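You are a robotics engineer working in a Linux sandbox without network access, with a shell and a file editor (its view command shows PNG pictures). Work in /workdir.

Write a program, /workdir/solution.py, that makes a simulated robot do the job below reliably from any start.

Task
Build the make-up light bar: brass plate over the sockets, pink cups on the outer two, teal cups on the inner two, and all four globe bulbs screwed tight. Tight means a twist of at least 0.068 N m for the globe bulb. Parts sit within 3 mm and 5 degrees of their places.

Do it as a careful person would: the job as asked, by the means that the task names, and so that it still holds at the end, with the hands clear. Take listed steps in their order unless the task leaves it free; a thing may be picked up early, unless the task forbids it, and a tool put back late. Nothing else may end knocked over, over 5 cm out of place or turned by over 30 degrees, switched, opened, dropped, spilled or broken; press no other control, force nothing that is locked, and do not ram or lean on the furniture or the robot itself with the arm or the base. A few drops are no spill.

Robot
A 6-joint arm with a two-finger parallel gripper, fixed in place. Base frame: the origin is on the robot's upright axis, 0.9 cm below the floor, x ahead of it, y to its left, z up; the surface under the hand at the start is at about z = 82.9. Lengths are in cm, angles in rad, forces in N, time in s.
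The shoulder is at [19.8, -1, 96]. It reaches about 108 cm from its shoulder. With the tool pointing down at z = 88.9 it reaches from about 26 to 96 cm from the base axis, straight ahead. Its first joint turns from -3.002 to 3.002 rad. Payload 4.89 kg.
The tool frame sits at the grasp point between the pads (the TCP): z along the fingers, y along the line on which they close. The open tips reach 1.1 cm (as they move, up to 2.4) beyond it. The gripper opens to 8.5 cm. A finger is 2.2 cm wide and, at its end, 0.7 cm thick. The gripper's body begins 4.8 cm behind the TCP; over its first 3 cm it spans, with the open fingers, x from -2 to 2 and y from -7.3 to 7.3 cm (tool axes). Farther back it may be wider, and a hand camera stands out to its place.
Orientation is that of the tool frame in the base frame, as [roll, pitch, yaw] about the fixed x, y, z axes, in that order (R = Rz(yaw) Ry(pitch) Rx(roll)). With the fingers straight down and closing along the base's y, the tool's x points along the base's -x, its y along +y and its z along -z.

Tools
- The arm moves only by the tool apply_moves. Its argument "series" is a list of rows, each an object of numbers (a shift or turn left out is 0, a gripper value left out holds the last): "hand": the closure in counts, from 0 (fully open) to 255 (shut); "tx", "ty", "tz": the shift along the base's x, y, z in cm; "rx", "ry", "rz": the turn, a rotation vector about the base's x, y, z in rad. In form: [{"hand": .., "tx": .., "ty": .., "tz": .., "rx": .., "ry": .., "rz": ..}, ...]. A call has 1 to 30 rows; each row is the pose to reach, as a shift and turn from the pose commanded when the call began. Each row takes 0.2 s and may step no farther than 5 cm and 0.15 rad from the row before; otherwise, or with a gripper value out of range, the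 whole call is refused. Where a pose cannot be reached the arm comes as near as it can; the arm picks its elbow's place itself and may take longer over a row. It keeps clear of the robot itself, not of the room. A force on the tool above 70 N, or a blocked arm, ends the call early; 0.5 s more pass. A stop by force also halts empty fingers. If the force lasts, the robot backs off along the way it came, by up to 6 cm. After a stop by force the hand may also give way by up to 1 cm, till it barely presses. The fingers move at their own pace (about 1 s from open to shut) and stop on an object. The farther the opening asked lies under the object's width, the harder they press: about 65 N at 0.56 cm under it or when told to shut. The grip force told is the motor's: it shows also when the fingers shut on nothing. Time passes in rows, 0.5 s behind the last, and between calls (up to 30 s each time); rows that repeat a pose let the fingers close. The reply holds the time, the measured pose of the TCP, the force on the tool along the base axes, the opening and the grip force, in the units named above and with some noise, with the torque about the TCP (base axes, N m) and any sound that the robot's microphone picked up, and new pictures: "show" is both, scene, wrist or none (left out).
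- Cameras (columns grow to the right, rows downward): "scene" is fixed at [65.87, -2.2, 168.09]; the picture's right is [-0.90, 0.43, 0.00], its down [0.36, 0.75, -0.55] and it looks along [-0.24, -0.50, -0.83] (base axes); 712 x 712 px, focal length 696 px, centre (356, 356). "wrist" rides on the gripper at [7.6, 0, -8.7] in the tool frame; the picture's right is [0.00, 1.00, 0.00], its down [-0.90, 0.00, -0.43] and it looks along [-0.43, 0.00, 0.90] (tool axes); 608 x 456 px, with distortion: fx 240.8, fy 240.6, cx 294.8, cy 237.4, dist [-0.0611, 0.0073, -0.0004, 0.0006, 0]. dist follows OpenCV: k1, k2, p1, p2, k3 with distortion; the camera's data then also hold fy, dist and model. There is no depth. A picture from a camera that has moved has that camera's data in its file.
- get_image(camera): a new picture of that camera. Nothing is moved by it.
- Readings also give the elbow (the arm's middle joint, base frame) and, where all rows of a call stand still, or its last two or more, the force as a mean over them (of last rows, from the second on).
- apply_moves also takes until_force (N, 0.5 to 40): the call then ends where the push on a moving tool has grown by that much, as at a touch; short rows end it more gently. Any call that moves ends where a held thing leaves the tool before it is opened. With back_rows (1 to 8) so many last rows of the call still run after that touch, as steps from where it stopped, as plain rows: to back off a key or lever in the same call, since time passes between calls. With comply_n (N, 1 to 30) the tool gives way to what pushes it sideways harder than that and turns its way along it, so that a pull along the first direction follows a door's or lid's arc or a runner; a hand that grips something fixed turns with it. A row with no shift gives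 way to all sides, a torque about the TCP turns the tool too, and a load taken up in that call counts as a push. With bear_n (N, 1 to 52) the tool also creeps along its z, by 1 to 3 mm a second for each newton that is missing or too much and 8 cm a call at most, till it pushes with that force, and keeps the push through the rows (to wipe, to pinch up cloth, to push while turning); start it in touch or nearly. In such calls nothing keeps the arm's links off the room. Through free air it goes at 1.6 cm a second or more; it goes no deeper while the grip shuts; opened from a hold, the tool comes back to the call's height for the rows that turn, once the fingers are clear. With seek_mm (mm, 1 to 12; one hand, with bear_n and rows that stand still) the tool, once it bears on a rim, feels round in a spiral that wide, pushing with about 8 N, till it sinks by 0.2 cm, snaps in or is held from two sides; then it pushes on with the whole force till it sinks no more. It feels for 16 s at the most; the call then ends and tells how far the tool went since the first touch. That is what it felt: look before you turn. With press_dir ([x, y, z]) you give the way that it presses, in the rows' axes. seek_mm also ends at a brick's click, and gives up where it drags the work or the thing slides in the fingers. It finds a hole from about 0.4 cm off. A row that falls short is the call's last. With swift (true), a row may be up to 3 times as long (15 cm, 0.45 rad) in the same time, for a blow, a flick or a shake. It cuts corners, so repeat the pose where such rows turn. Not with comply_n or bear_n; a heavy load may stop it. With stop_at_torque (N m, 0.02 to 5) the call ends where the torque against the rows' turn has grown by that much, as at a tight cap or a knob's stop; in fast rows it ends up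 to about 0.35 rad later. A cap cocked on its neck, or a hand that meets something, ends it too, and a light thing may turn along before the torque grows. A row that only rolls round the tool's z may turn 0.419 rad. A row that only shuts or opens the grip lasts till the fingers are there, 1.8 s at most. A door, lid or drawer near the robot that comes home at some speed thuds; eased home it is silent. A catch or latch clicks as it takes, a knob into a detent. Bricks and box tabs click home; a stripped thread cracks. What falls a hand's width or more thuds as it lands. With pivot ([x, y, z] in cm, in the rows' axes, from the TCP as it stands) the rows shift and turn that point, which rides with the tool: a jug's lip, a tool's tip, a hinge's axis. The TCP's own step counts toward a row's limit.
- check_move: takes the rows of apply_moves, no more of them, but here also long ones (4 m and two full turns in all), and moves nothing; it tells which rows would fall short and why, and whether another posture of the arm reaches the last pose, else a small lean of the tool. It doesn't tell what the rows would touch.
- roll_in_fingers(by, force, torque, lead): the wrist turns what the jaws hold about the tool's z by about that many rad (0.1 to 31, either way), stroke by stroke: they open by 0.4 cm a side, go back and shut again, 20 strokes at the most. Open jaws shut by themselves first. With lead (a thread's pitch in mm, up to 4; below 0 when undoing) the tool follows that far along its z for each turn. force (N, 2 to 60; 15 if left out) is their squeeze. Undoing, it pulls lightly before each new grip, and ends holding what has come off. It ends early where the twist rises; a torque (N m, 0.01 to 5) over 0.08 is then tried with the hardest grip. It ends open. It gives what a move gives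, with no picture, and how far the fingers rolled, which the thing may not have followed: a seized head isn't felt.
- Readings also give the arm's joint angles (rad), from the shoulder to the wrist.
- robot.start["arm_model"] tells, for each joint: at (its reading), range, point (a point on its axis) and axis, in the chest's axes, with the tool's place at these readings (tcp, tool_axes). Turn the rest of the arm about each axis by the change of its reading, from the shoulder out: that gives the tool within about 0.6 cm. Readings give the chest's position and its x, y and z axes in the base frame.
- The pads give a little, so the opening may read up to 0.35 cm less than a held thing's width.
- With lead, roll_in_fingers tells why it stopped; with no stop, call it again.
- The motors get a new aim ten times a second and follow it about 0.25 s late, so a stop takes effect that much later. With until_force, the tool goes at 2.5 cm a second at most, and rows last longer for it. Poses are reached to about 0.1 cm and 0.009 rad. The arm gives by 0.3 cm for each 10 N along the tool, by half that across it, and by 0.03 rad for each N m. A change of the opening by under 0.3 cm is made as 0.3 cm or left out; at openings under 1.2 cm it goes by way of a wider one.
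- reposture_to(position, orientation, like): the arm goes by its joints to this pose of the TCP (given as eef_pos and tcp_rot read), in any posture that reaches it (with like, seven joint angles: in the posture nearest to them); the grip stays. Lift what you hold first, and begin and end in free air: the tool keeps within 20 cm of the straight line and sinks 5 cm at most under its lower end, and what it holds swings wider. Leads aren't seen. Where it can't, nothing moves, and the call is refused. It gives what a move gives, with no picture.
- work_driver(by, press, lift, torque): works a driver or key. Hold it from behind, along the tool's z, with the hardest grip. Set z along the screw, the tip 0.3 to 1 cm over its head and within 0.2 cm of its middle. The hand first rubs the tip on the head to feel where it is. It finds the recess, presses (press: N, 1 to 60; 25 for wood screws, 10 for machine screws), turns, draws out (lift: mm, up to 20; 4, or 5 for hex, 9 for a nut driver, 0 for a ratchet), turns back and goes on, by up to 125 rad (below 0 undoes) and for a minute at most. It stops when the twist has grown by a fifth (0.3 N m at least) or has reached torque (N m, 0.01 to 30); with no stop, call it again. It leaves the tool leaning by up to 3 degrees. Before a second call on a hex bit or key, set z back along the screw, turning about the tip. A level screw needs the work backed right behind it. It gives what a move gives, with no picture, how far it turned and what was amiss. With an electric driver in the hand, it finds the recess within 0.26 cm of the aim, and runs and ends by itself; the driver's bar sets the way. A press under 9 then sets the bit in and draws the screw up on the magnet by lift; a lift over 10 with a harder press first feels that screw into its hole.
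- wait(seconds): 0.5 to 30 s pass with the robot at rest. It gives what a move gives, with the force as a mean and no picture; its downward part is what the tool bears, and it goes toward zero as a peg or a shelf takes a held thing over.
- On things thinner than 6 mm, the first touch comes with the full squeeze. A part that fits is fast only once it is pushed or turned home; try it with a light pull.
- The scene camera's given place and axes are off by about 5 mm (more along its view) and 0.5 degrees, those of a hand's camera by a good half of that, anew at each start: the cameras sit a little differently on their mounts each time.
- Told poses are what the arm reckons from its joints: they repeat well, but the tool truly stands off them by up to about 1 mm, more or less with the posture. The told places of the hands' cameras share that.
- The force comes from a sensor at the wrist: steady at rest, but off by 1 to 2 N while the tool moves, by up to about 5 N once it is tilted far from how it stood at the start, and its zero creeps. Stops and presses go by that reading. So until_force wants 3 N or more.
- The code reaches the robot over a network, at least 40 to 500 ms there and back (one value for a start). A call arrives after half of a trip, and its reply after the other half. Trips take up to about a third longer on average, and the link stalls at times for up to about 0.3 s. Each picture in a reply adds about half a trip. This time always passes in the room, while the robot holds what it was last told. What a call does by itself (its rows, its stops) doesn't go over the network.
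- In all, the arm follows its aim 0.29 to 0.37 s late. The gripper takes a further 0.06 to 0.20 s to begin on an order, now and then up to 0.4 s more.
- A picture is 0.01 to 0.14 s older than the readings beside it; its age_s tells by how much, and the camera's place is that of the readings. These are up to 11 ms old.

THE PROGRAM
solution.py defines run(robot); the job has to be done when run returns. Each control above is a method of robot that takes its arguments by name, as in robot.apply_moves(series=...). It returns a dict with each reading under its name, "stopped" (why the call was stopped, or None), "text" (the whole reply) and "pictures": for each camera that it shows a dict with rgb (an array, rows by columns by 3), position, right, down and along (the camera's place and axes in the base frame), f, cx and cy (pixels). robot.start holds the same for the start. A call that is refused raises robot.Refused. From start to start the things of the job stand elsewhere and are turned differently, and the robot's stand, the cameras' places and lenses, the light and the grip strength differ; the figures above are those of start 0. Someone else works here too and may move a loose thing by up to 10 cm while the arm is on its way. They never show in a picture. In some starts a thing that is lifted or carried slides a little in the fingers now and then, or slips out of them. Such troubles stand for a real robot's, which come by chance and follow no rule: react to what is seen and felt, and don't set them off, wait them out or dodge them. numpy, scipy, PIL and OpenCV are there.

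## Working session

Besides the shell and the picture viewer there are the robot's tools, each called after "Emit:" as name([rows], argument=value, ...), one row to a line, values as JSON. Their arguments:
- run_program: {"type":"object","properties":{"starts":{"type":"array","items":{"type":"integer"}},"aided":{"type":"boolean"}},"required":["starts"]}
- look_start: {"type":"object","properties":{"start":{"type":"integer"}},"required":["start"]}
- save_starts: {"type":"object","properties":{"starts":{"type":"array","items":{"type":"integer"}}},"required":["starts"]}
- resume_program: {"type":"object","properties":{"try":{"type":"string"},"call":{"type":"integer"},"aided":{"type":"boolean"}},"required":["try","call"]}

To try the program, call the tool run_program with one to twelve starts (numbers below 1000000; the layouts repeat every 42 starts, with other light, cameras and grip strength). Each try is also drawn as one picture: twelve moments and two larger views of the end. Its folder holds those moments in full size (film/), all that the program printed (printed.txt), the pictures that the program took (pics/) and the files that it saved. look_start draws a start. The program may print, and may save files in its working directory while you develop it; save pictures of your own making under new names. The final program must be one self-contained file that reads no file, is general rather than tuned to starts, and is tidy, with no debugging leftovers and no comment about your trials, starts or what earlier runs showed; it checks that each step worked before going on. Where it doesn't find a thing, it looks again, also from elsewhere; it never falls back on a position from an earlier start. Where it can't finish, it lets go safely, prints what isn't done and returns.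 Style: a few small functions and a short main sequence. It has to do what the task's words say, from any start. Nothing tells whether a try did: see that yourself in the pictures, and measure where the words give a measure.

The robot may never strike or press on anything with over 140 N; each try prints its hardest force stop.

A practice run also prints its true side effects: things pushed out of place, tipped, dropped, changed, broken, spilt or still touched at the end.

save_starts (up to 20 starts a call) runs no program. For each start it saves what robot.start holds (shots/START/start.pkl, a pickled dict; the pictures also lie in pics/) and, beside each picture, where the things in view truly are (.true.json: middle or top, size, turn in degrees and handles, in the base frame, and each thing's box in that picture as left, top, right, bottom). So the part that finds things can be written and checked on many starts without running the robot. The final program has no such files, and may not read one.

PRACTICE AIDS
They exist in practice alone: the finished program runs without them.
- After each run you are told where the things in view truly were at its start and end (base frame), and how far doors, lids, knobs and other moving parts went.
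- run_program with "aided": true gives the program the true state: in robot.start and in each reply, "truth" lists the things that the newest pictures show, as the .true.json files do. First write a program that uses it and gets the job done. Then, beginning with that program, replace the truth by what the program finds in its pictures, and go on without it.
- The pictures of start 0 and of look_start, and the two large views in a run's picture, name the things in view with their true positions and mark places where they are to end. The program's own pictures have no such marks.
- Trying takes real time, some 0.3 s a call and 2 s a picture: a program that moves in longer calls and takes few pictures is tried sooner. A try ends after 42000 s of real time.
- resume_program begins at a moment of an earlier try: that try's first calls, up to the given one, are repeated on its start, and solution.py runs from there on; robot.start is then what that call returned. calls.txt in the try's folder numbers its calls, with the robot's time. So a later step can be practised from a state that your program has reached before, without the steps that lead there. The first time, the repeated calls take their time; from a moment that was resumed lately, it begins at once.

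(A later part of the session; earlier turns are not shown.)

```bash
cd /workdir && cat src/d_task.py
```

```text
# ---------------------------------------------------------------- the parts and where they are

# A part's frame sits in the middle of its top (a bulb's: of its globe), with z along its axis.
# radius, below, above: its extent; width: where it is gripped; grip: the TCP's height over it;
# seat: its height over the socket's top once it is on; heights: where it may be over the board;
# loose: how far a guess may be off, as shifts and turns.
Part = namedtuple("Part", "name tint outline radius below above width grip seat heights loose")
PLATE = Part("brass plate", None, plate_outline, 2.8, PLATE_THICK, 0.0, 5.6, 0.9,
             PLATE_SEAT - SOCKET_TOP, (1.5, 1.5), (1.0, 1.0, 1.5, 0.9, 0.2, 0.06))
PINK = Part("pink cup", "pink", cup_outline, 2.1, CUP_HEIGHT, 0.0, 3.35, 1.45,
            0.03, (0.4, 6.5), (1.3, 1.3, 1.5, 0.65, 0.65, 0))
TEAL = PINK._replace(name="teal cup", tint="teal")
BULB = Part("bulb", "white", globe_outline, GLOBE_RADIUS, STEM, GLOBE_RADIUS, 5.0, 0.5,
            STEM - 1.0, (0.5, 9.5), (1.3, 1.3, 2.0, 0, 0, 0))


def find_bar(arm):
    """A rough pose of the sockets' row, with y toward the robot, and the board's colour."""
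    board = see_board(View(arm.robot.start["pictures"]["scene"]))
    home = arm.aim
    for swing in (0, 0.5, -0.5, 1.0, -1.0):
        if board is None:
            axes = turn(swing * UP)
            board = see_board(arm.look(Pose(arm.foot, axes) @ (home + -arm.foot)))
    if board is None:
        raise Trouble("the board is nowhere to be seen")
    along = board.heading() + np.pi * (np.sin(arm.facing(board.position) - board.heading()) < 0)
    arm.swing_toward(board.position)
    for x, y in ((-9, 3), (0, 8), (9, 3), (-9, -2), (0, 0)):
        spot = board.position + turn(along * UP) @ (x, y, 0)
        view = arm.view_of(spot, (3, 0, 24), along + np.pi / 2)
        colours = view.colour(plane_grid(board.position, 12, 0.5))
        for row in rows_among(bores(view, spot + SOCKET_TOP * UP, 25)):
            return row_pose(view, row, along), np.median(colours[is_green(colours)], 0)
    raise Trouble("the sockets are nowhere to be seen")


def sight_sockets(arm, bar):
    """Look at the row from many sides; gives (picture, socket, pixel) for each socket seen."""
    sightings = []
    for side, lean, x, distance in ((1, 0, 0, 20), (1, 0, -8, 8), (0, 0, -4, 10), (1, 0.45, 8, 10),
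                                    (1, -0.4, 0, 12), (2, 0.3, 4, 10), (2, -0.1, -6, 8)):
        axes = downward(bar.heading() + side * np.pi / 2, lean)
        pose = Pose(bar.point([x, 0, 0]) - axes @ (3, 0, distance), axes)
        if arm.reaches(pose):
            view = arm.look(pose)
            for k, guess in enumerate(bar.point(ROW)):
                top = see_socket(view, guess, 1.5) if view.shows(guess) else None
                if top is not None:
                    sightings.append((view.picture, k, view.project(top)))
    return sightings


def calibrate(arm, bar):
    """The exact pose of the sockets' row; corrects the hand camera's place along with it."""
    def misses(p):
        tops = Pose(p[6:9], turn(p[9] * UP)).point(ROW * p[10])
        pixels = [View(picture, p[:6]).project(tops[k]) - pixel for picture, k, pixel in sightings]
        return np.r_[np.ravel(pixels) / 0.3, p[:3] / 0.3, p[3:6] / 0.006, (p[10] - 1) / 0.01]

    def slopes(p):
        return np.transpose([(misses(p + d) - misses(p - d)) / 2e-3 for d in 1e-3 * np.eye(11)])

    for _ in range(3):
        sightings = sight_sockets(arm, bar)
        best = least_squares(misses, np.r_[arm.mount, bar.position, bar.heading(), 1], slopes, loss="soft_l1")
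        arm.mount, bar = best.x[:6], Pose(best.x[6:9], turn(best.x[9] * UP))
        if len(sightings) >= 12 and np.median(abs(best.fun)) < 1:
            return bar
    raise Trouble("the sockets cannot be measured")


class Bench:
    """What is known of the work place: the bar, the parts on it and the loose things round it."""

    def __init__(self, arm):
        self.arm = arm
        rough, self.green = find_bar(arm)
        self.bar = calibrate(arm, rough)
        self.floor = self.bar.position[2] - SOCKET_TOP
        self.across = self.bar.heading() + np.pi / 2
        self.placed, self.loose, self.holders = [], {}, []
        self.look_first, self.bumps = {}, []

    def place_of(self, part, socket):
        return self.bar @ Pose((0 if socket is None else ROW[socket]) + part.seat * UP)

    def columns(self):
        """The known things as upright columns: x, y, top, radius and whether the top is a dome."""
        along = self.bar.point(np.outer(np.linspace(-15, 15, 16), [1, 0, 0]))
        things = self.placed + [(part, pose) for part, poses in self.loose.items() for pose in poses]
        return np.array([[*p[:2], self.floor + (PLATE_SEAT if self.placed else 1.0), 2.7, 0] for p in along]
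                        + [[*p, SOCKET_RADII[1], 0] for p in self.bar.point(ROW)]
                        + [[*p[:2], self.floor + HOLDER_TOP, 1.9, 0] for p in self.holders]
                        + [[*(pose.position + part.above * UP), part.radius, part is BULB] for part, pose in things])

    def top_under(self, points, margin):
        """The height of the highest known thing within the margin of each point."""
        columns = self.columns()
        top, radius, dome = columns[:, 2:].T
        out = np.maximum(apart(points[..., None, :], columns) - margin, 0)
        sag = dome * (radius - np.sqrt(np.maximum(radius ** 2 - out ** 2, 0)))
        return np.where(out < radius, top - sag, 0).max(-1)

    def rise(self):
        """Take the hand up over everything on the board."""
        self.arm.move(self.arm.aim.at_height(max(self.arm.aim.position[2], self.floor + 13.5)))


def guesses(bench, view, part, centre):
    """Rough poses at which the view may show such a part."""
    middle = np.r_[centre[:2], bench.floor + np.mean(part.heights)]
    grid = plane_grid(middle, 26, 0.2 if part is PLATE else 0.3)
    if part is PLATE:
        holes = peaks(view.match(circle(grid, HOLE_RADIUS, count=16), 1.0).mean(-1), grid, 0.4)
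        return [row_pose(view, row, bench.bar.heading()) for row in rows_among(holes)][:8]
    mask = tint_masks(view.colour(grid), bench.green)[part.tint]
    return [Pose(spot) for spot in spots(mask, grid, part.radius)[:12]]


def survey(bench, view, part, centre):
    """The poses of the loose parts of this kind that the view shows."""
    found = []
    for guess in guesses(bench, view, part, centre):
        reach, axes = part.loose, None
        if part is not PLATE:
            axes = view.ray_axes(guess.position)
            reach = (1.0, 1.0, np.ptp(part.heights) / 2 / abs(axes[2, 2])) + reach[3:]
        pose, quality = fit([view], part.outline, guess, reach, axes)
        known = found + [place for kind, place in bench.placed if kind is part]
        if quality > 0.8 and all(np.linalg.norm(pose.position - other.position) > 2.5 for other in known):
            found.append(pose)
    return found


def with_stem(views, globe, reach):
    """A bulb's pose, turned to where its stem shows; unturned where the globe hides that."""
    pose, quality = fit(views, stem_outline, globe, (0, 0, 0, reach, reach, 0))
    return pose if quality > 0.52 else globe


def inspect(bench, part, guess):
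    """The part's pose as close views show it, or None if it is not there."""
    point = guess.position
    height = max(7.0, bench.top_under(point, 12) + 3 - point[2])
    heading = bench.across if part is PLATE else bench.arm.facing(point)
    bench.rise()
    views = []
    for stations in ([(0, (4, -4, height + 3)), (0, (0, 0, height))],
                     [(1.6, (2, 0, height + 2)), (-1.6, (2, 0, height + 2))]):
        views += [bench.arm.view_of(point, offset, heading + side) for side, offset in stations]
        pose, quality = fit(views, part.outline, guess, part.loose)
        if part is BULB:
            pose = with_stem(views, Pose(pose.position), 2.0)
        lying = part is BULB and pose.position[2] < bench.floor + STEM - 0.6
        if quality > 0.8 and not (lying and pose.tilt() < 0.1):
            return pose
        if quality < 0.55:
            break
    return None


def search(bench, part, near):
    """Find a loose part, looking first where one was last seen and then all round the board."""
    stations = [bench.bar.point([x, y, -SOCKET_TOP]) for y in (-9, 4) for x in (0, 30, 15, -15)]
    if part.outline is cup_outline:
        stations.insert(0, stations.pop(1))
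    if part in bench.look_first:
        x, y, _ = bench.bar.inverse().point(bench.look_first.pop(part))
        stations.insert(0, bench.bar.point([x, max(y, -14), -SOCKET_TOP]))
    for station in stations:
        bench.rise()
        view = bench.arm.view_of(station, (3, 0, 24))
        bench.loose[part] = survey(bench, view, part, station)
        if not bench.holders:
            bench.loose[BULB] = survey(bench, view, BULB, station)
            bench.holders = [bulb.position for bulb in bench.loose[BULB]]
        for guess in sorted(bench.loose[part], key=lambda pose: apart(pose.position, near)):
            pose = inspect(bench, part, guess)
            if pose is not None:
                bench.loose[part].remove(guess)
                return pose
    raise Trouble(f"no {part.name} is to be seen")


# ---------------------------------------------------------------- handling

def hand_points(opening):
    """Points on the outside of the fingers, the gripper's body and its camera."""
    half = opening / 2
    tip = 2.5 - 1.4 * (opening / WIDE_OPEN) ** 2
    corners = ((1.1, half, tip), (1.1, half + 0.7, tip), (1.1, half + 0.8, -0.5), (1.9, half + 2.2, -2.5),
               (2, half / 2 + 5.2, -5), (2, half / 2 + 5.2, -8), (2, 3.5, -4.8), (2, 0, -4.8), (4, 3, -9), (4, 3, -16))
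    points = [(sx * x, sy * y, z) for x, y, z in corners for sx in (-1, 0, 1) for sy in (-1, 1)]
    return np.array(points + [(x, y, -7.5) for x in (6, 10) for y in (-4, 0, 4)])


def ways_to_grip(part, pose):
    """Tool poses that would grip the part, each with how awkward it makes the carrying."""
    if part is PLATE:
        for x in np.arange(-8.4, 8.5, 1.4):
            for heading in (np.pi, 0):
                yield pose @ Pose([x, 0, part.grip], downward(heading)), 0.1 * abs(x) + 0.01 * (heading == 0)
        return
    least = 0.25 if part is BULB else 0.0  # so that the camera sees a bulb's stem past its globe
    for lean in least + np.array([0, 0.2, 0.35, 0.5, 0.7, 0.9][:4 if part is BULB else 6]):
        for heading in np.radians(np.arange(0, 360, 10)):
            axes = downward(heading, lean)
            lift = 0 if part is BULB else 0.55 * np.sin(lean)
            yield pose @ Pose(lift * UP - part.grip * axes[:, 2], axes), 2 * (lean - least)


def best_grip(bench, part, pose):
    """The handiest tool pose within reach that grips the part and keeps clear of other things."""
    facing, ground = bench.arm.facing(pose.position), min(bench.floor, pose.position[2] - 1.5)
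    options = []
    for tool, cost in ways_to_grip(part, pose):
        points = tool.point(hand_points(part.width + 1.4))
        clash = np.maximum(np.maximum(bench.top_under(points, 0.2), ground) - points[:, 2], 0).sum()
        swing = abs(wrap(tool.heading() - facing))
        bumps = sum(apart(bump.position, tool.position) < 1.5 and np.linalg.norm(bump.axes - tool.axes) < 0.7
                    for bump in bench.bumps)
        cost += 3 * clash + 3 * bumps + 3 * tool.tilt() ** 2 + 0.3 * swing
        if swing < 2.9 and tool.axes[2, 2] < -0.45:
            options.append((cost, len(options), tool))
    for *_, tool in sorted(options)[:60]:
        if bench.arm.reaches(tool):
            return tool
    raise Trouble(f"the {part.name} is out of reach")


def holds(arm, part):
    return abs(arm.reply["width"] - part.width) < 0.25 and arm.reply["gripper_force"] > 5


def pick(bench, part, pose):
    """Grip the part; gives its pose in the tool's frame."""
    arm = bench.arm
    if pose.tilt() < 0.08:
        pose = Pose(pose.position, turn(pose.heading() * UP))
    tool = best_grip(bench, part, pose)
    before = Pose(tool.point([0, 0, -3]), tool.axes)
    arm.move(arm.aim + 8 * np.sin(tool.tilt()) * UP)
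    arm.move(before.at_height(max(arm.aim.position[2], before.position[2])), part.width + 1.4)
    touched = arm.feel_to(before, 6) or arm.feel_to(tool, 6)
    if touched and np.linalg.norm(arm.tool.position - tool.position) > 0.4:
        bench.bumps.append(tool)
        raise Trouble(f"something is in the way round the {part.name}")
    held = arm.tool.inverse() @ pose
    arm.grip(part.width - 0.4)
    if not holds(arm, part):
        raise Trouble(f"the {part.name} was not gripped")
    return Pose(held.position * [1, 0, 1], held.axes)


def in_hand(arm, part, held, view):
    """The held part's pose in the tool's frame, corrected if the view shows that it has slid."""
    if not holds(arm, part):
        raise Trouble(f"the {part.name} slipped out")
    before = arm.tool @ held
    turns = (0, 0, 0) if part is BULB else (0.03, 0.4, 0.03)
    pose, quality = fit([view], part.outline, before, (1.0, 0.15, 1.0) + turns, arm.tool.axes)
    if part is BULB:
        pose = with_stem([view], pose, 0.4)
    marks = ROW[1:3] if part is PLATE else np.outer([0, -part.below], UP)
    shift = np.linalg.norm(view.project(pose.point(marks)) - view.project(before.point(marks)), axis=1).max()
    return arm.tool.inverse() @ pose if quality > 0.6 and shift > 2.5 else held


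def tool_for(bench, part, held, place):
    """The tool pose that has the held part at the place; a round part may be turned any way."""
    if part is PLATE:
        return place @ held.inverse()
    axes = downward(bench.across)
    axes = Rotation.align_vectors([UP], [axes @ held.axes[:, 2]])[0].as_matrix() @ axes
    return Pose(place.position - axes @ held.position, axes)


def carry(bench, part, held, goal):
    """Lift the part over what stands on the way and take it to above the goal."""
    arm = bench.arm
    now = arm.tool @ held
    ends = 1.2 * ROW if part is PLATE else 0 * ROW
    top = bench.top_under(np.linspace(now.point(ends), goal.point(ends), 30), part.radius + 0.8).max()
    height = max(max(top, bench.bar.position[2]) + part.below + 1.3, now.position[2] + 2)
    arm.move(arm.aim + 2 * UP, step=0.7)
    arm.move(arm.aim + (height - now.position[2] - 2) * UP, step=2)
    if not holds(arm, part):
        raise Trouble(f"the {part.name} slipped out")
    arm.move(tool_for(bench, part, held, goal.at_height(height)), step=2.5)


def seat(bench, part, held, socket):
    """Bring the held part over its socket (the plate: over all four) and lower it till it is home."""
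    arm = bench.arm
    for _ in range(3):
        aside = 0 if part is PLATE else -4
        carry(bench, part, held, bench.place_of(part, socket) + aside * level(bench.across))
        view = arm.look()
        held = in_hand(arm, part, held, view)
        if part is not PLATE:
            expected = bench.bar.point(ROW[socket])
            top = see_socket(view, expected, 1.0)
            bench.bar += 0 if top is None else top - expected
        place = bench.place_of(part, socket)
        arm.move(tool_for(bench, part, held, place.at_height(bench.bar.position[2] + part.below + 0.9)), step=2)
        arm.feel_to(tool_for(bench, part, held, place + -0.5 * UP))
        if holds(arm, part) and (arm.tool @ held).position[2] > place.position[2] + 0.5:
            arm.send(np.zeros(6), 4, bear_n=8, seek_mm=5, press_dir=[0, 0, -1])
            arm.feel_to(arm.aim + (place.position[2] - 0.5 - (arm.tool @ held).position[2]) * UP)
        if not holds(arm, part) or (arm.tool @ held).position[2] < place.position[2] + 0.5:
            return
    raise Trouble(f"the {part.name} does not go home")


def put_back(bench, part, held, origin):
    arm = bench.arm
    carry(bench, part, held, origin)
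    tool = origin @ held.inverse()
    arm.move(tool.at_height(arm.aim.position[2]))
    arm.feel_to(tool + -0.3 * UP)


def let_go(bench, part):
    bench.arm.grip(part.width + 1.4)
    bench.arm.back_off(4)
    bench.rise()


def sits(bench, part, socket):
    """The part's pose if it is seen to sit at its place, else None."""
    place = bench.place_of(part, socket)
    pose = inspect(bench, part, place)
    if pose is not None and np.linalg.norm(pose.position - place.position) < 0.6 and pose.tilt() < 0.15:
        return pose
    return None


def install(bench, part, socket):
    """Fetch a part and put it on its socket, anew if it is lost or does not sit."""
    arm = bench.arm
    for _ in range(6):
        origin, held = search(bench, part, bench.place_of(part, socket).position), None
        try:
            held = pick(bench, part, origin)
            seat(bench, part, held, socket)
        except Trouble as trouble:
            print(f"trying again: {trouble}")
            if held is not None and holds(arm, part):
                put_back(bench, part, held, origin)
        here = arm.tool.position
        let_go(bench, part)
        pose = sits(bench, part, socket) if apart(here, bench.place_of(part, socket).position) < 8 else None
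        if pose is not None:
            bench.placed.append((part, pose))
            return
        bench.look_first[part] = here
    raise Trouble(f"the {part.name} could not be put on")


def twist(arm, angle, rate, limit):
    """Turn the gripped bulb in along its thread; gives how far it went and whether it was stopped."""
    before = arm.aim.heading()
    way = np.r_[0, 0, -LEAD * angle / (2 * np.pi), 0, 0, -angle]
    stopped = arm.send(way, int(np.ceil(angle / rate)), stop_at_torque=limit)
    return wrap(before - arm.aim.heading() - angle / 2) + angle / 2, stopped


def regrip(arm, heading):
    arm.grip(BULB.width + 1.0)
    back = wrap(heading - arm.aim.heading() - 2.0) + 2.0
    arm.send(np.r_[0, 0, 0, 0, 0, back], max(1, int(np.ceil(abs(back) / 0.4))))
    arm.grip(BULB.width - 0.35)
    if not holds(arm, BULB):
        raise Trouble("the bulb was not gripped")


def turn_till_tight(arm, first):
    """Turn in strokes that begin at the heading `first`, slowly near the thread's end."""
    turned, room, snug = 0.0, 0.0, False
    for _ in range(60):
        if room < 0.2:
            regrip(arm, first)
            room = 4.05
        if turned < THREAD - 1.4:
            angle, stopped = twist(arm, min(room, THREAD - 1.3 - turned), 0.2, 0.2)
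        elif not snug:
            angle, stopped = twist(arm, min(room, 1.15), 0.04, 0.035)
            snug = stopped
        else:
            angle, stopped = twist(arm, min(room, 0.23), 0.008, 0.2)
        turned, room = turned + angle, room - angle
        if stopped:
            arm.send(np.r_[0, 0, 0, 0, 0, -0.01], 1, rest=2)
            if arm.reply["torque"][2] > 2 * TIGHT:
                return True
        if turned > THREAD + 2 * np.pi:
            break
    return False


def screw(bench, socket):
    """Screw the bulb that stands in the socket tight."""
    arm = bench.arm
    top = bench.bar.point(ROW[socket])
    first = arm.facing(top) + 2.0
    globe = bench.placed[-1][1]
    for _ in range(3):
        tool = Pose(np.r_[top[:2], globe.position[2] + BULB.grip], downward(first))
        arm.move(tool + 6.5 * UP)
        arm.move(tool + 3 * UP, BULB.width + 1.4)
        arm.feel_to(tool, 6)
        tight = turn_till_tight(arm, first)
        let_go(bench, BULB)
        globe = inspect(bench, BULB, globe)
        if globe is None:
            break
        if tight and globe.position[2] - top[2] < BULB.seat - 0.35:
            return
    raise Trouble("the bulb does not get tight")


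# ---------------------------------------------------------------- the job

def run(robot):
    steps = [("the brass plate", install, PLATE, None)]
    steps += [(f"the {cup.name} on socket {k + 1}", install, cup, k) for cup, k in
              ((PINK, 0), (PINK, 3), (TEAL, 1), (TEAL, 2))]
    for k in range(4):
        steps += [(f"the bulb in socket {k + 1}", install, BULB, k), (f"tightening bulb {k + 1}", screw, k)]
    arm = Arm(robot)
    try:
        bench = Bench(arm)
        while steps:
            _, action, *arguments = steps[0]
            action(bench, *arguments)
            steps.pop(0)
        print("The light bar is built.")
    except (Trouble, robot.Refused) as trouble:
        print(f"Stopped: {trouble}. Not done: {', '.join(step[0] for step in steps)}.")
    arm.move(arm.aim + 8 * UP)
```

```bash
cd /workdir && cat dev/harness.py dev/mkdev.sh dev/lib.py dev/mock.py; ls -la runs/021_start12 runs/021_start13 runs/018_start9
```

```text
import pickle, traceback, time
np.set_printoptions(precision=2, suppress=True, linewidth=200)
LOG = []
DEV = dict(screw=(0, 1, 2, 3), drop={}, only=None)
CTX = dict(bench=None, stack=[], count={})


class Spy:
    def __init__(self, robot):
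        self._r = robot; self.start = robot.start; self.Refused = robot.Refused
        LOG.append(('start', {}, robot.start)); self.n = 0

    def __getattr__(self, name):
        def call(**k):
            if name == 'apply_moves':
                inject(k)
            r = getattr(self._r, name)(**k)
            if CTX.pop('resync', False):
                r = self._r.apply_moves(series=[{'tz': 0.0}] * 3)
                if r['gripper_force'] < 5 or True:
                    CTX['arm'].reply = r; CTX['arm'].aim = CTX['arm'].tool
                    LOG.append((name, k, r))
                    raise Trouble('dropped')
            q = dict(r)
            q['pictures'] = {c: {**p, 'rgb': cv2.imencode('.png', p['rgb'])[1]} for c, p in (r.get('pictures') or {}).items()}
            LOG.append((name, k, q))
            if r.get('stopped') and ('until_force' not in k and 'stop_at_torque' not in k or 'left' in str(r.get('stopped'))):
                note('STOP', r['stopped'][:90], kit(r['eef_pos']))
            if r.get('sound') or 'thud' in r.get('text', '') or 'crack' in r.get('text', ''):
                note('SOUND', r.get('sound'), r['text'][-120:])
            if 'seek_mm' in k:
                note('SEEK', r['text'][-160:])
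            return r
        return call


DROP_RNG = np.random.default_rng()


def inject(k):
    rows = k['series']; arm = CTX['arm']; key = CTX.get('key')
    if CTX['stack'][-1:] != ['carry'] or CTX['stack'][-2] != 'seat' or DEV['drop'].get(key, 0) <= 0 or np.hypot(rows[-1]['tx'], rows[-1]['ty']) < 4:
        return
    DEV['drop'][key] -= 1
    w = arm.reply['width']
    if key[0] != 'brass plate' and DROP_RNG.random() < DEV.get('late', .3):
        d = 4 * level(CTX['bench'].across)
        rows += [{**rows[-1], 'tx': rows[-1]['tx'] + d[0] * f, 'ty': rows[-1]['ty'] + d[1] * f} for f in (.5, 1)]
        j = len(rows) - int(DROP_RNG.integers(1, 4))
    else:
        j = int(DROP_RNG.integers(0, max(len(rows) - 1, 1)))
    rows += [dict(rows[-1]) for _ in range(3)]
    if DEV.get('late', .3) and len(rows) < 29:
        pass
    del rows[30:]
    for i, row in enumerate(rows):
        if i >= j:
            row['hand'] = 255 * (1 - (w + (1.2 if w < 4 else .5) if i < j + 3 else w - .4) / 8.5)
    note('INJECT', key, j, len(rows) - 3)
    CTX['resync'] = True


def note(*a):
    with open('notes.txt', 'a') as f:
        print(len(LOG) - 1, next((l[2]['clock'] for l in LOG[::-1] if 'clock' in l[2]), 0), *a, file=f)


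def kit(p):
    b = CTX['bench']
    return np.array(p) if b is None else b.bar.inverse().point(p) + [0, 9, SOCKET_TOP]


def newest_truth():
    return next((l[2]['truth'] for l in LOG[::-1] if l[2].get('truth') and l[2].get('pictures')), [])


def true_err(outline, pose):
    name, up = ('plate', .75) if outline is plate_outline else ('socket cup', 1.0) if outline is cup_outline else ('globe', 1.45)
    T = [t for t in newest_truth() if name in t['name']]
    if not T:
        return None
    t = min(T, key=lambda t: np.linalg.norm(np.array(t['centre']) - pose.position))
    return (pose.position - up * pose.axes[:, 2] - t['centre']).round(2), t['tilt']


def traced(name, after=None, before=None):
    f = globals()[name]

    def g(*a, **k):
        CTX['stack'].append(name)
        CTX['count'][name] = CTX['count'].get(name, 0) + 1
        try:
            if before and before(*a, **k):
                return None
            r = f(*a, **k)
            if after:
                after(r, *a, **k)
            return r
        except Trouble as t:
            note('TROUBLE in', name, t)
            raise
        finally:
            CTX['stack'].pop()
    globals()[name] = g


def after_fit(r, views, outline, guess, reach, along=None):
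    where = CTX['stack'][-2] if len(CTX['stack']) > 1 else ''
    if outline is socket_outline:
        return
    pose, q = r
    LOG.append(('fit', dict(tag=where, mount=CTX['arm'].mount, n=len(views), guess=(guess.position, guess.axes)), dict(position=pose.position, axes=pose.axes, quality=q)))
    if where != 'survey' and (where != 'with_stem' or q > .45):
        d = CTX['arm'].tool.axes.T @ (pose.position - guess.position) if where == 'in_hand' else kit(pose.position)
        note(' ', where, 'q %.2f' % q, d, 'tilt %.1f' % np.degrees(pose.tilt()), 'err', true_err(outline, pose))


def before_install(bench, part, socket):
    CTX['bench'] = bench; CTX['key'] = (part.name, socket)
    if DEV['only'] and part.name not in DEV['only']:
        return True
    note('== install', part.name, socket)


def after_in_hand(r, arm, part, held, view):
    if r is not held:
        note('  SLID', r.position - held.position, Rotation.from_matrix(r.axes @ held.axes.T).as_rotvec())


def before_search(bench, part, near):
    if part in bench.look_first:
        bench.arm.send(np.zeros(6), 1, show='both')
        note('TRUTH', [(t['name'][:5], kit(t['centre']).round(1).tolist(), t['tilt']) for t in newest_truth() if part.name[-3:] in t['name']])


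traced('fit', after_fit)
traced('survey', lambda r, b, v, part, c: note('  survey', part.name, [kit(p.position).round(1).tolist() for p in r]))
traced('inspect')
traced('with_stem')
traced('search', None, before_search)
traced('calibrate', lambda r, arm, bar: note('calib', arm.mount.round(3).tolist(), r.position, r.position - bar.position))
traced('sight_sockets', lambda r, *a: note('sightings', len(r)))
traced('in_hand', after_in_hand)
traced('install', None, before_install)
traced('pick', lambda r, b, part, pose: note('  picked', b.arm.reply['width'], b.arm.reply['gripper_force'], r.position, 'lean %.2f' % b.arm.tool.tilt(), 'head %.0f' % np.degrees(wrap(b.arm.tool.heading() - b.bar.heading()))))
traced('seat', lambda r, b, part, held, k: note('  seated', (b.arm.tool @ held).position - b.place_of(part, k).position, b.arm.reply['contact_force']))
traced('carry')
traced('twist', lambda r, arm, angle, rate, limit: (r[1] or rate < .1) and note('  twist %.3f' % r[0], r[1], rate, arm.reply['torque'][2], arm.reply['contact_force']))
traced('turn_till_tight', lambda r, arm, first: note('  tight', r, arm.reply['torque']))
traced('screw', None, lambda b, k: k not in DEV['screw'])
_install = install


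def install(bench, part, socket):
    try:
        _install(bench, part, socket)
    except Trouble as t:
        if not DEV['drop']:
            raise
        print('FAILED', part.name, socket, t)
        bench.rise()


def drops(plate, cup, bulb):
    DEV['screw'] = ()
    DEV['drop'] = {('brass plate', None): plate, **{(c, k): cup for c in ('pink cup', 'teal cup') for k in range(4)}, **{('bulb', k): bulb for k in range(4)}}


_Arm = Arm


def Arm(robot):
    CTX['arm'] = _Arm(robot)
    return CTX['arm']


_run = run
_print = print


def print(*a, **k):
    if 'file' in k or not str(a[0]).startswith('trying again: dropped'):
        _print(*a, **k)


def run(robot):
    try:
        _run(Spy(robot))
    except Exception:
        note(traceback.format_exc())
        print(traceback.format_exc()[-300:])
    pickle.dump(LOG, open('log.pkl', 'wb'))
#!/bin/bash
cd /workdir; cat src/a_head.py src/b_view.py src/c_arm.py src/d_task.py dev/harness.py > solution.py; for x in "$@"; do echo "$x" >> solution.py; done; python -m py_compile solution.py
import pickle,glob,time,sys
exec(''.join(open(f'/workdir/src/{f}.py').read() for f in ('a_head','b_view','c_arm','d_task')))
from mont import mont
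np.set_printoptions(precision=3,suppress=True,linewidth=200)
def load(run):
    L=pickle.load(open(glob.glob(f'/workdir/runs/{run}/log.pkl')[0],'rb'))
    return L
def pic(r,cam='wrist'):
    p=dict(r['pictures'][cam])
    if p['rgb'].ndim<3: p['rgb']=cv2.imdecode(p['rgb'],1)
    return p
def toolof(r): return Pose(r['eef_pos'],Rotation.from_euler('xyz',r['tcp_rot']).as_matrix())
def shots(L): return [i for i,l in enumerate(L) if i and 'wrist' in (l[2].get('pictures') or {})]
def truths(r,name): return [t for t in r.get('truth',[]) if name in t['name']]
def overlay(v,strokes,centre,r=55,size=330,col=(0,0,255)):
    x,y=v.project(centre).round().astype(int); k=size/(2*r)
    M=np.array([[k,0,-(x-r)*k],[0,k,-(y-r)*k]])
    im=cv2.warpAffine(v.picture['rgb'],M,(size,size),flags=cv2.INTER_CUBIC)
    for q in v.project(strokes).mean(-2).reshape(-1,2):
        cv2.circle(im,tuple(((M@[*q,1])*16).astype(int).tolist()),20,col,-1,cv2.LINE_AA,4)
    return im
def fits(L,part=None,tag=''):
    for i,(n,k,r) in enumerate(L):
        if n=='fit' and (part is None or k['part']==part) and tag in k['tag']:
            j=max(s for s in shots(L) if s<i)
            yield i,j,k,Pose(r['position'],r['axes']),r['quality']
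MOUNT={'014_start1':[0.112,0.255,-0.138,-0.003,-0.003,0.001],'015_start2':[-0.345,0.036,-0.465,0,-0.004,0],'015_start3':[-0.055,0.111,0.077,0.003,-0.002,0],'015_start5':[-0.188,0.162,-0.32,0.005,-0.001,0.003],'015_start6':[0.398,-0.279,0.243,-0.002,-0.005,0.004],'015_start8':[0.123,-0.038,-0.26,0.003,0,0.001]}
"""Kinematic stand-in: catches plain coding errors."""
import sys,os
os.chdir('/tmp'); open('notes.txt','w').close()
exec(open('/workdir/solution.py').read())
sys.path.insert(0,'/workdir/dev'); import truth as TR
S=TR.start(int(sys.argv[1]) if len(sys.argv)>1 else 1); T=TR.things(int(sys.argv[1]) if len(sys.argv)>1 else 1)
pl=[t for t in T if 'plate' in t['name']][0]; K=Pose(np.array(pl['centre'])-.75*UP,turn(np.radians(pl['yaw']+180)*UP))
W=[[PLATE,K+1.5*UP]]+[[c,K@Pose(p)] for c,p in ((PINK,(33,-3.3,2)),(TEAL,(33,3.3,2)),(TEAL,(33,-9.9,2)))]+[[PINK,K@Pose((35,13,1.6),turn([-.4,0,0]))]]+[[BULB,K@Pose((x,-9.2,5.8))] for x in (9.2,1.2,-6.8,-14.8)]
class R:
    Refused=RuntimeError; start=S
    def __init__(s): s.t=Pose(S['eef_pos'],Rotation.from_euler('xyz',S['tcp_rot']).as_matrix()); s.w=8.5; s.h=None; s.clock=0; s.turn=0
    def check_move(s,series):
        p=s.t.position+[series[-1][k] for k in ('tx','ty','tz')]; return {}
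    def apply_moves(s,series,**o):
        t0=s.t; last=np.zeros(6); stopped=None; tq=0
        for r in series:
            w=np.array([r.get(k,0) for k in ('tx','ty','tz','rx','ry','rz')]); d=w-last; last=w
            assert np.linalg.norm(d[:3])<=5 and (np.linalg.norm(d[3:])<=.15 or np.linalg.norm(np.cross(d[3:],t0.axes[:,2]))<.01 and abs(d[5])<.419),d
            s.t=Pose(t0.position+w[:3],turn(w[3:])@t0.axes); s.clock+=.2
            if 'hand' in r:
                s.w=8.5*(1-r['hand']/255)
                if s.h and s.w>s.h[0][0].width: s.h=None; s.turn=0 if s.turn>18.8 else s.turn
                for x in W:
                    if not s.h and s.w<x[0].width and np.linalg.norm((x[1].inverse().point(s.t.point([0,0,x[0].grip])))*[x[0] is not PLATE,1,1])<1: s.h=(x,s.t.inverse()@x[1])
            if s.h:
                s.h[0][1]=s.t@s.h[1]; s.w=s.h[0][0].width
                if 'stop_at_torque' in o:
                    s.turn-=d[5]
                    if s.turn>18.85: stopped='torque'; break
                elif 'until_force' in o and any(np.linalg.norm(s.h[0][1].position-K.point([x,9,SOCKET_TOP+s.h[0][0].seat-.2]))<.35 for x in (0,*ROW[:,0])): stopped='touch'; break
        assert len(series)<=30; s.clock+=1
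        return dict(eef_pos=s.t.position,tcp_rot=Rotation.from_matrix(s.t.axes).as_euler('xyz'),width=s.w,gripper_force=20*bool(s.h),stopped=stopped,clock=round(s.clock),torque=[0,0,.3*(s.turn>18.8)],contact_force=[0,0,0],text='',pictures={'wrist':S['pictures']['wrist']} if 'show' in o else {})
find_bar=lambda arm:(arm.swing_toward(K.position),(K@Pose([0,9,SOCKET_TOP]),np.ones(3)))[1]
calibrate=lambda arm,bar:bar
survey=lambda b,v,part,c:[p for k,p in W if k is part and apart(p.position,c)<20 and all(apart(p.position,q.position)>2.5 for kk,q in b.placed if kk is part)]
def fit(views,outline,guess,reach,along=None):
    p=min([p for k,p in W if k.outline is outline or outline is stem_outline and k is BULB],key=lambda p:np.linalg.norm(p.position-guess.position)); return p,float(np.linalg.norm(p.position-guess.position)<2)
see_socket=lambda v,g,r:g
if len(sys.argv)>2: exec(sys.argv[2])
run(R()); print(open('notes.txt').read()[-int(os.environ.get('N',1500)):]); print([(K.inverse().point(p.position).round(1).tolist(),round(p.tilt(),2)) for k,p in W])
runs/018_start9:
total 31872
drwxr-xr-x  2 agent agent     4096 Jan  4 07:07 .
drwxr-xr-x 37 agent agent     4096 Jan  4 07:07 ..
-rw-r--r--  1 agent agent     7449 Jan  1  1970 calls.txt
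-rw-r--r--  1 agent agent  1431200 Jan  1  1970 film.png
-rw-r--r--  1 agent agent 31125535 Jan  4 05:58 log.pkl
-rw-r--r--  1 agent agent     6438 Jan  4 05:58 notes.txt
-rw-r--r--  1 agent agent       24 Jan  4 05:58 printed.txt
-rw-r--r--  1 agent agent    41126 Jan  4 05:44 solution.py

runs/021_start12:
total 1572
drwxr-xr-x  2 agent agent    4096 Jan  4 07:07 .
drwxr-xr-x 37 agent agent    4096 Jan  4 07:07 ..
-rw-r--r--  1 agent agent   17224 Jan  1  1970 calls.txt
-rw-r--r--  1 agent agent 1505282 Jan  1  1970 film.png
-rw-r--r--  1 agent agent   16573 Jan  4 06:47 notes.txt
-rw-r--r--  1 agent agent     877 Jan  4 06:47 printed.txt
-rw-r--r--  1 agent agent   45883 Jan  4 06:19 solution.py

runs/021_start13:
total 1436
drwxr-xr-x  2 agent agent    4096 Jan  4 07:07 .
drwxr-xr-x 37 agent agent    4096 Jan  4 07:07 ..
-rw-r--r--  1 agent agent   14521 Jan  1  1970 calls.txt
-rw-r--r--  1 agent agent 1378846 Jan  1  1970 film.png
-rw-r--r--  1 agent agent   11755 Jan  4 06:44 notes.txt
-rw-r--r--  1 agent agent    1007 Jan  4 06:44 printed.txt
-rw-r--r--  1 agent agent   45883 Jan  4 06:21 solution.py
```

```bash
cd /workdir && cat src/a_head.py src/b_view.py src/c_arm.py src/d_task.py > solution.py && python -c "import solution" && for s in 12 13; do echo == $s; grep -nE "INJECT|TRUTH|TROUBLE|SLID|SEEK" runs/021_start$s/notes.txt | cut -c1-220 | head -40; done
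```

```text
== 12
10:61 69.8 INJECT ('brass plate', None) 0 4
11:62 73.3 TROUBLE in carry dropped
12:62 73.3 TROUBLE in seat dropped
15:78 94.0 TRUTH [('brass', [-0.0, 0.5, 0.8], 0)]
28:146 175.9 INJECT ('pink cup', 0) 18 21
29:147 183.7 TROUBLE in carry dropped
30:147 183.7 TROUBLE in seat dropped
33:163 201.5 TRUTH [('flute', [36.9, 15.2, -0.1], 0), ('flute', [33.0, 3.3, 1.1], 0), ('flute', [32.9, -10.0, 1.1], 0), ('flute', [-9.9, -0.7, 1.1], 180)]
38:195 238.6 TROUBLE in pick the pink cup was not gripped
39:199 243.9 TRUTH [('flute', [36.9, 15.2, -0.1], 0), ('flute', [33.0, 3.3, 1.1], 0), ('flute', [32.9, -10.0, 1.1], 0), ('flute', [-9.9, -0.7, 1.1], 180)]
59:326 350.9 TROUBLE in search no pink cup is to be seen
60:326 350.9 TROUBLE in install no pink cup is to be seen
65:347 375.4 INJECT ('teal cup', 1) 3 15
66:348 381.2 TROUBLE in carry dropped
67:348 381.2 TROUBLE in seat dropped
70:364 399.4 TRUTH [('flute', [-12.9, 9.1, 3.6], 0), ('flute', [25.2, 3.7, 1.1], 0), ('flute', [32.9, -10.0, 1.1], 0), ('flute', [-9.9, -0.8, 1.1], 180)]
82:422 467.9 INJECT ('teal cup', 2) 13 15
83:423 474.4 TROUBLE in carry dropped
84:423 474.4 TROUBLE in seat dropped
87:439 492.8 TRUTH [('flute', [-12.9, 9.0, 3.6], 0), ('flute', [-4.3, 9.0, 3.6], 0), ('flute', [5.6, -0.7, 1.1], 180), ('flute', [-9.9, -0.8, 1.1], 180)]
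103:520 567.2 TROUBLE in search no teal cup is to be seen
104:520 567.2 TROUBLE in install no teal cup is to be seen
109:551 593.6 INJECT ('bulb', 0) 1 6
110:552 597.5 TROUBLE in carry dropped
111:552 597.5 TROUBLE in seat dropped
113:563 607.5 TRUTH [('globe', [9.1, -9.3, 4.4], 0), ('globe', [1.1, -9.3, 4.4], 0), ('globe', [-6.9, -9.3, 4.4], 0), ('globe', [-14.9, 4.0, 4.0], 169)]
129:667 701.5 INJECT ('bulb', 1) 8 9
130:668 706.3 TROUBLE in carry dropped
131:668 706.3 TROUBLE in seat dropped
133:679 716.4 TRUTH [('globe', [9.0, -9.3, 4.4], 0), ('globe', [-4.0, -6.5, 2.0], 67), ('globe', [-12.8, 9.0, 7.6], 0), ('globe', [-15.0, 4.0, 4.0], 168)]
145:741 771.5   SLID [ 0.11  0.05 -0.45] [ 0.01 -0.01 -0.  ]
152:779 806.4 TROUBLE in pick something is in the way round the bulb
153:783 811.0 TRUTH [('globe', [-4.3, 9.0, 7.6], 0), ('globe', [-4.0, -6.5, 2.0], 67), ('globe', [-12.8, 9.0, 7.6], 0), ('globe', [-15.0, 4.1, 4.0], 167)]
157:809 836.6 TROUBLE in pick something is in the way round the bulb
158:813 841.3 TRUTH [('globe', [-4.3, 9.0, 7.6], 0), ('globe', [-4.0, -6.5, 2.0], 67), ('globe', [-12.8, 9.0, 7.6], 0), ('globe', [-15.1, 4.1, 4.0], 168)]
162:839 866.6 TROUBLE in pick something is in the way round the bulb
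163:843 871.5 TRUTH [('globe', [-4.3, 9.0, 7.6], 0), ('globe', [-4.0, -6.5, 2.0], 67), ('globe', [-12.8, 9.0, 7.6], 0), ('globe', [-15.1, 4.1, 4.0], 167)]
167:869 896.8 TROUBLE in pick something is in the way round the bulb
168:873 901.4 TRUTH [('globe', [-4.3, 9.0, 7.6], 0), ('globe', [-4.0, -6.5, 2.0], 67), ('globe', [-12.8, 9.0, 7.6], 0), ('globe', [-15.1, 4.1, 4.0], 167)]
172:900 926.9 TROUBLE in pick something is in the way round the bulb
== 13
10:60 76.8 INJECT ('brass plate', None) 0 4
11:61 80.4 TROUBLE in carry dropped
12:61 80.4 TROUBLE in seat dropped
15:77 103.3 TRUTH [('brass', [0.0, 0.6, 0.8], 0)]
26:129 175.5 INJECT ('pink cup', 0) 20 21
27:130 183.1 TROUBLE in carry dropped
28:130 183.1 TROUBLE in seat dropped
31:146 202.7 TRUTH [('flute', [42.5, 9.5, -0.2], 0), ('flute', [33.0, 3.5, 1.0], 0), ('flute', [33.1, -9.7, 1.0], 0), ('flute', [-13.0, 0.8, 1.0], 180)]
56:279 360.3 TROUBLE in pick the pink cup was not gripped
57:283 365.7 TRUTH [('flute', [-12.8, 9.1, 3.5], 0), ('flute', [33.1, 3.5, 1.0], 0), ('flute', [33.1, -9.7, 1.0], 0), ('flute', [-12.9, 0.9, 1.0], 180)]
60:308 390.0 TROUBLE in pick the pink cup was not gripped
61:312 395.3 TRUTH [('flute', [-12.8, 9.1, 3.5], 0), ('flute', [33.1, 3.5, 1.0], 0), ('flute', [33.1, -9.7, 1.0], 0), ('flute', [-12.9, 0.9, 1.0], 180)]
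66:351 435.8 TROUBLE in pick the pink cup was not gripped
67:354 440.6 TROUBLE in install the hand did not get where it was sent
72:374 468.8 INJECT ('teal cup', 1) 4 15
73:375 474.6 TROUBLE in carry dropped
74:375 474.6 TROUBLE in seat dropped
77:391 493.8 TRUTH [('flute', [-12.8, 9.1, 3.5], 0), ('flute', [21.5, 4.0, 1.0], 0), ('flute', [33.1, -9.7, 1.0], 0), ('flute', [-12.9, 0.9, 1.0], 180)]
88:442 560.7 INJECT ('teal cup', 2) 13 15
89:443 567.2 TROUBLE in carry dropped
90:443 567.2 TROUBLE in seat dropped
92:453 577.8 TRUTH [('flute', [-12.8, 9.0, 3.5], 0), ('flute', [-4.2, 8.9, 3.5], 0), ('flute', [4.1, 1.2, 1.0], 180), ('flute', [-13.0, 0.8, 1.0], 180)]
105:526 662.4 TROUBLE in pick the teal cup was not gripped
106:530 668.7 TRUTH [('flute', [-12.8, 9.0, 3.5], 0), ('flute', [4.1, 1.2, 1.0], 180), ('flute', [-13.0, 0.8, 1.0], 180)]
127:644 803.3 TROUBLE in pick something is in the way round the teal cup
128:648 808.7 TRUTH [('flute', [-13.0, 0.8, 1.0], 180)]
143:707 879.2 TROUBLE in pick something is in the way round the teal cup
144:711 884.4 TRUTH [('flute', [-12.8, 9.0, 3.5], 0), ('flute', [-4.2, 8.9, 3.5], 0), ('flute', [4.1, 1.2, 1.0], 180), ('flute', [-13.0, 0.8, 1.0], 180)]
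157:784 972.5 TROUBLE in pick something is in the way round the teal cup
158:787 976.6 TROUBLE in install the hand did not get where it was sent
```

Emit:
run_program(starts=[15,16,17,18])

```text
start 15: the program ran to its end; ended at 833 s after 415 calls; force stops 0; side effects: none; picture: runs/022_start15/film.png
truly, at the start (base frame, cm): brass cover plate middle [59.8, 21.7, 83.9], turned -90.0 degrees; fluted socket cup middle [41.7, 55.1, 82.9], turned -41.0 degrees; fluted socket cup middle [56.8, 54.8, 84.1], turned -90.0 degrees; fluted socket cup middle [70.0, 54.7, 84.1], turned -90.0 degrees; fluted socket cup middle [63.4, 54.7, 84.1], turned -90.0 degrees; globe bulb middle [69.1, 30.9, 87.5], turned -90.0 degrees; globe bulb middle [69.1, 22.9, 87.5], turned -90.0 degrees; globe bulb middle [69.0, 14.9, 87.5], turned -90.0 degrees; globe bulb middle [68.9, 6.9, 87.5], turned -90.0 degrees; light bar base middle [50.8, 21.8, 85.4], turned -90.0 degrees; light bar work board middle [59.9, 31.4, 83.6], turned -90.0 degrees; wax heat dial middle [74.3, 43.8, 85.9], turned to 0.0 degrees (shut 0.0, open 140.0)
truly, at the end (base frame, cm): brass cover plate middle [50.8, 21.8, 84.9], turned -90.0 degrees; fluted socket cup middle [50.6, 9.1, 86.6], turned -102.0 degrees; fluted socket cup middle [50.8, 17.6, 86.6], turned -141.0 degrees; fluted socket cup middle [50.8, 26.1, 86.6], turned -131.0 degrees; fluted socket cup middle [50.8, 34.6, 86.6], turned -131.0 degrees; globe bulb middle [50.9, 34.6, 89.9], turned -121.0 degrees; globe bulb middle [50.8, 26.1, 89.9], turned -111.0 degrees; globe bulb middle [50.7, 17.6, 89.9], turned -101.0 degrees; globe bulb middle [50.7, 9.1, 89.9], turned -100.0 degrees; light bar base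 middle [50.8, 21.8, 85.4], turned -90.0 degrees; light bar work board middle [59.9, 31.4, 83.6], turned -90.0 degrees; wax heat dial middle [74.3, 43.8, 85.9], turned to 0.0 degrees (shut 0.0, open 140.0); wax warmer middle [83.1, 43.7, 85.7], turned -90.0 degrees; nail lamp button middle [85.8, 17.2, 92.8], slid to -0.0 (shut 0.0, open 0.3); roller heater switch middle [77.1, 58.8, 84.7], turned to -0.0 degrees (shut 0.0, open 50.0); nail lamp middle [83.9, 22.7, 87.2], turned -90.0 degrees
truly, parts that move: wax heat dial turns from 0 (shut) to 140 (open) degrees: 0 at the start, 0 to 0 on the way, 0 at the end; nail lamp button slides from 0 (shut) to 3 (open) mm: -0 at the start, -0 to -0 on the way, -0 at the end; curling wand switch turns from 0 (shut) to 50 (open) degrees: -0 at the start, -0 to -0 on the way, -0 at the end; hair dryer switch turns from 0 (shut) to 50 (open) degrees: -0 at the start, -0 to -0 on the way, -0 at the end; roller heater switch turns from 0 (shut) to 50 (open) degrees: -0 at the start, -0 to -0 on the way, -0 at the end; roller heater lid turns from 0 (shut) to 95 (open) degrees: -0 at the start, -0 to -0 on the way, -0 at the end; sprung minus contact slides from 0 (shut) to 4 (open) mm: -0 at the start, -0 to -0 on the way, -0 at the end
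The light bar is built.

start 16: the program ran to its end; ended at 812 s after 415 calls; force stops 0; side effects: none; picture: runs/022_start16/film.png
truly, at the start (base frame, cm): brass cover plate middle [26.3, -63.0, 83.0], turned -172.0 degrees; fluted socket cup middle [65.2, -48.5, 82.0], turned -168.0 degrees; fluted socket cup middle [58.5, -54.9, 83.2], turned -172.0 degrees; fluted socket cup middle [60.4, -68.0, 83.2], turned -172.0 degrees; fluted socket cup middle [59.4, -61.5, 83.2], turned -172.0 degrees; globe bulb middle [36.7, -70.8, 86.6], turned -172.0 degrees; globe bulb middle [28.8, -72.0, 86.6], turned -172.0 degrees; globe bulb middle [20.9, -73.1, 86.6], turned -172.0 degrees; globe bulb middle [13.0, -74.3, 86.6], turned -172.0 degrees
truly, at the end (base frame, cm): brass cover plate middle [24.9, -54.2, 84.0], turned -172.0 degrees; fluted socket cup middle [37.5, -52.3, 85.7], turned 151.0 degrees; fluted socket cup middle [20.7, -54.8, 85.7], turned 157.0 degrees; fluted socket cup middle [29.1, -53.6, 85.7], turned 151.0 degrees; fluted socket cup middle [12.2, -56.0, 85.7], turned 157.0 degrees; globe bulb middle [37.5, -52.3, 89.0], turned 177.0 degrees; globe bulb middle [29.1, -53.6, 89.0], turned 177.0 degrees; globe bulb middle [20.7, -54.8, 89.0], turned 170.0 degrees; globe bulb middle [12.3, -56.0, 89.0], turned 171.0 degrees; light bar base middle [24.9, -54.2, 84.5], turned -172.0 degrees; light bar work board middle [35.9, -61.6, 82.7], turned -172.0 degrees; wax heat dial middle [50.3, -73.9, 85.0], turned to 0.0 degrees (shut 0.0, open 140.0); wax warmer middle [51.6, -82.6, 84.8], turned -172.0 degrees; nail lamp button middle [25.9, -89.4, 91.9], slid to -0.0 (shut 0.0, open 0.3); roller heater switch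 middle [65.6, -74.4, 83.9], turned to -0.0 degrees (shut 0.0, open 50.0); nail lamp middle [31.0, -86.6, 86.3], turned -172.0 degrees
truly, parts that move: nail lamp button slides from 0 (shut) to 3 (open) mm: -0 at the start, -0 to -0 on the way, -0 at the end; wax heat dial turns from 0 (shut) to 140 (open) degrees: 0 at the start, 0 to 0 on the way, 0 at the end; curling wand switch turns from 0 (shut) to 50 (open) degrees: -0 at the start, -0 to -0 on the way, -0 at the end; roller heater switch turns from 0 (shut) to 50 (open) degrees: -0 at the start, -0 to -0 on the way, -0 at the end; hair dryer switch turns from 0 (shut) to 50 (open) degrees: -0 at the start, -0 to -0 on the way, -0 at the end; roller heater lid turns from 0 (shut) to 95 (open) degrees: -0 at the start, -0 to -0 on the way, -0 at the end; cleaner start button slides from 0 (shut) to 3 (open) mm: -0 at the start, -0 to -0 on the way, -0 at the end; sprung minus contact slides from 0 (shut) to 4 (open) mm: -0 at the start, -0 to -0 on the way, -0 at the end
The light bar is built.

start 17: the program ran to its end; ended at 836 s after 442 calls; force stops 0; side effects: none; picture: runs/022_start17/film.png
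truly, at the start (base frame, cm): brass cover plate middle [15.9, -66.1, 83.5], turned 170.0 degrees; fluted socket cup middle [55.3, -56.6, 82.6], turned 85.0 degrees; fluted socket cup middle [48.9, -68.6, 83.8], turned 170.0 degrees; fluted socket cup middle [46.6, -81.6, 83.8], turned 170.0 degrees; fluted socket cup middle [47.8, -75.1, 83.8], turned 170.0 degrees; globe bulb middle [23.3, -76.8, 87.1], turned 170.0 degrees; globe bulb middle [15.4, -75.4, 87.1], turned 170.0 degrees; globe bulb middle [7.6, -74.0, 87.1], turned 170.0 degrees; globe bulb middle [-0.3, -72.6, 87.1], turned 170.0 degrees
truly, at the end (base frame, cm): brass cover plate middle [17.5, -57.3, 84.5], turned 170.0 degrees; fluted socket cup middle [30.1, -59.5, 86.3], turned 34.0 degrees; fluted socket cup middle [13.3, -56.5, 86.3], turned 129.0 degrees; fluted socket cup middle [21.7, -58.0, 86.3], turned 130.0 degrees; fluted socket cup middle [5.0, -55.0, 86.3], turned 125.0 degrees; globe bulb middle [30.1, -59.5, 89.6], turned 149.0 degrees; globe bulb middle [21.7, -58.0, 89.6], turned 150.0 degrees; globe bulb middle [13.3, -56.5, 89.6], turned 160.0 degrees; globe bulb middle [5.0, -55.0, 89.6], turned 170.0 degrees; light bar base middle [17.5, -57.3, 85.1], turned 170.0 degrees; light bar work board middle [25.4, -67.8, 83.3], turned 170.0 degrees; wax heat dial middle [35.2, -84.0, 85.6], turned to 0.0 degrees (shut 0.0, open 140.0); wax warmer middle [33.7, -92.7, 85.3], turned 170.0 degrees; wide middle drawer middle [47.3, -47.5, 71.2], slid to 3.8 (shut 0.0, open 24.0); nail lamp button middle [7.1, -91.0, 92.5], slid to -0.0 (shut 0.0, open 0.3); roller heater switch middle [49.5, -89.3, 84.4], turned to -0.0 degrees (shut 0.0, open 50.0)
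truly, parts that move: nail lamp button slides from 0 (shut) to 3 (open) mm: -0 at the start, -0 to -0 on the way, -0 at the end; wax heat dial turns from 0 (shut) to 140 (open) degrees: 0 at the start, 0 to 0 on the way, 0 at the end; curling wand switch turns from 0 (shut) to 50 (open) degrees: -0 at the start, -0 to -0 on the way, -0 at the end; roller drawer slides from 0 (shut) to 240 (open) mm: 47 at the start, 47 to 47 on the way, 47 at the end; wide middle drawer slides from 0 (shut) to 240 (open) mm: 38 at the start, 38 to 38 on the way, 38 at the end; roller heater switch turns from 0 (shut) to 50 (open) degrees: -0 at the start, -0 to -0 on the way, -0 at the end; hair dryer switch turns from 0 (shut) to 50 (open) degrees: -0 at the start, -0 to -0 on the way, -0 at the end; roller heater lid turns from 0 (shut) to 95 (open) degrees: -0 at the start, -0 to -0 on the way, -0 at the end
The light bar is built.

start 18: the program ran to its end; ended at 766 s after 441 calls; force stops 0; side effects: none; picture: runs/022_start18/film.png
truly, at the start (base frame, cm): brass cover plate middle [66.6, 17.8, 83.6], turned -102.0 degrees; fluted socket cup middle [55.8, 55.5, 82.7], turned 29.0 degrees; fluted socket cup middle [70.0, 50.8, 83.9], turned -102.0 degrees; fluted socket cup middle [83.0, 48.1, 83.9], turned -102.0 degrees; fluted socket cup middle [76.5, 49.5, 83.9], turned -102.0 degrees; globe bulb middle [77.5, 25.0, 87.2], turned -102.0 degrees; globe bulb middle [75.9, 17.1, 87.2], turned -102.0 degrees; globe bulb middle [74.2, 9.3, 87.2], turned -102.0 degrees; globe bulb middle [72.6, 1.4, 87.2], turned -102.0 degrees; light bar base middle [57.8, 19.6, 85.2], turned -102.0 degrees; light bar work board middle [68.6, 27.3, 83.4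], turned -102.0 degrees
truly, at the end (base frame, cm): brass cover plate middle [57.8, 19.7, 84.6], turned -102.0 degrees; fluted socket cup middle [60.4, 32.2, 86.4], turned -33.0 degrees; fluted socket cup middle [56.9, 15.5, 86.4], turned -154.0 degrees; fluted socket cup middle [58.7, 23.8, 86.4], turned -143.0 degrees; fluted socket cup middle [55.2, 7.2, 86.4], turned -144.0 degrees; globe bulb middle [60.4, 32.2, 89.7], turned -133.0 degrees; globe bulb middle [58.6, 23.8, 89.7], turned -123.0 degrees; globe bulb middle [56.9, 15.5, 89.7], turned -123.0 degrees; globe bulb middle [55.2, 7.2, 89.7], turned -113.0 degrees; light bar base middle [57.8, 19.7, 85.2], turned -102.0 degrees; light bar work board middle [68.6, 27.3, 83.4], turned -102.0 degrees; wax heat dial middle [85.0, 36.7, 85.7], turned to 0.0 degrees (shut 0.0, open 140.0); wax warmer middle [93.6, 34.9, 85.4], turned -102.0 degrees; nail lamp button middle [91.2, 8.3, 92.6], slid to -0.0 (shut 0.0, open 0.3); roller heater switch middle [90.7, 50.8, 84.5], turned to -0.0 degrees (shut 0.0, open 50.0); hair dryer middle [80.9, 62.0, 85.3], turned -102.0 degrees
truly, parts that move: curling wand switch turns from 0 (shut) to 50 (open) degrees: -0 at the start, -0 to -0 on the way, -0 at the end; nail lamp button slides from 0 (shut) to 3 (open) mm: -0 at the start, -0 to -0 on the way, -0 at the end; wax heat dial turns from 0 (shut) to 140 (open) degrees: 0 at the start, 0 to 0 on the way, 0 at the end; roller heater switch turns from 0 (shut) to 50 (open) degrees: -0 at the start, -0 to -0 on the way, -0 at the end; hair dryer switch turns from 0 (shut) to 50 (open) degrees: -0 at the start, -0 to -0 on the way, -0 at the end; roller heater lid turns from 0 (shut) to 95 (open) degrees: -0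 at the start, -0 to -0 on the way, -0 at the end; sprung minus contact slides from 0 (shut) to 4 (open) mm: -0 at the start, -0 to -0 on the way, -0 at the end
The light bar is built.
```

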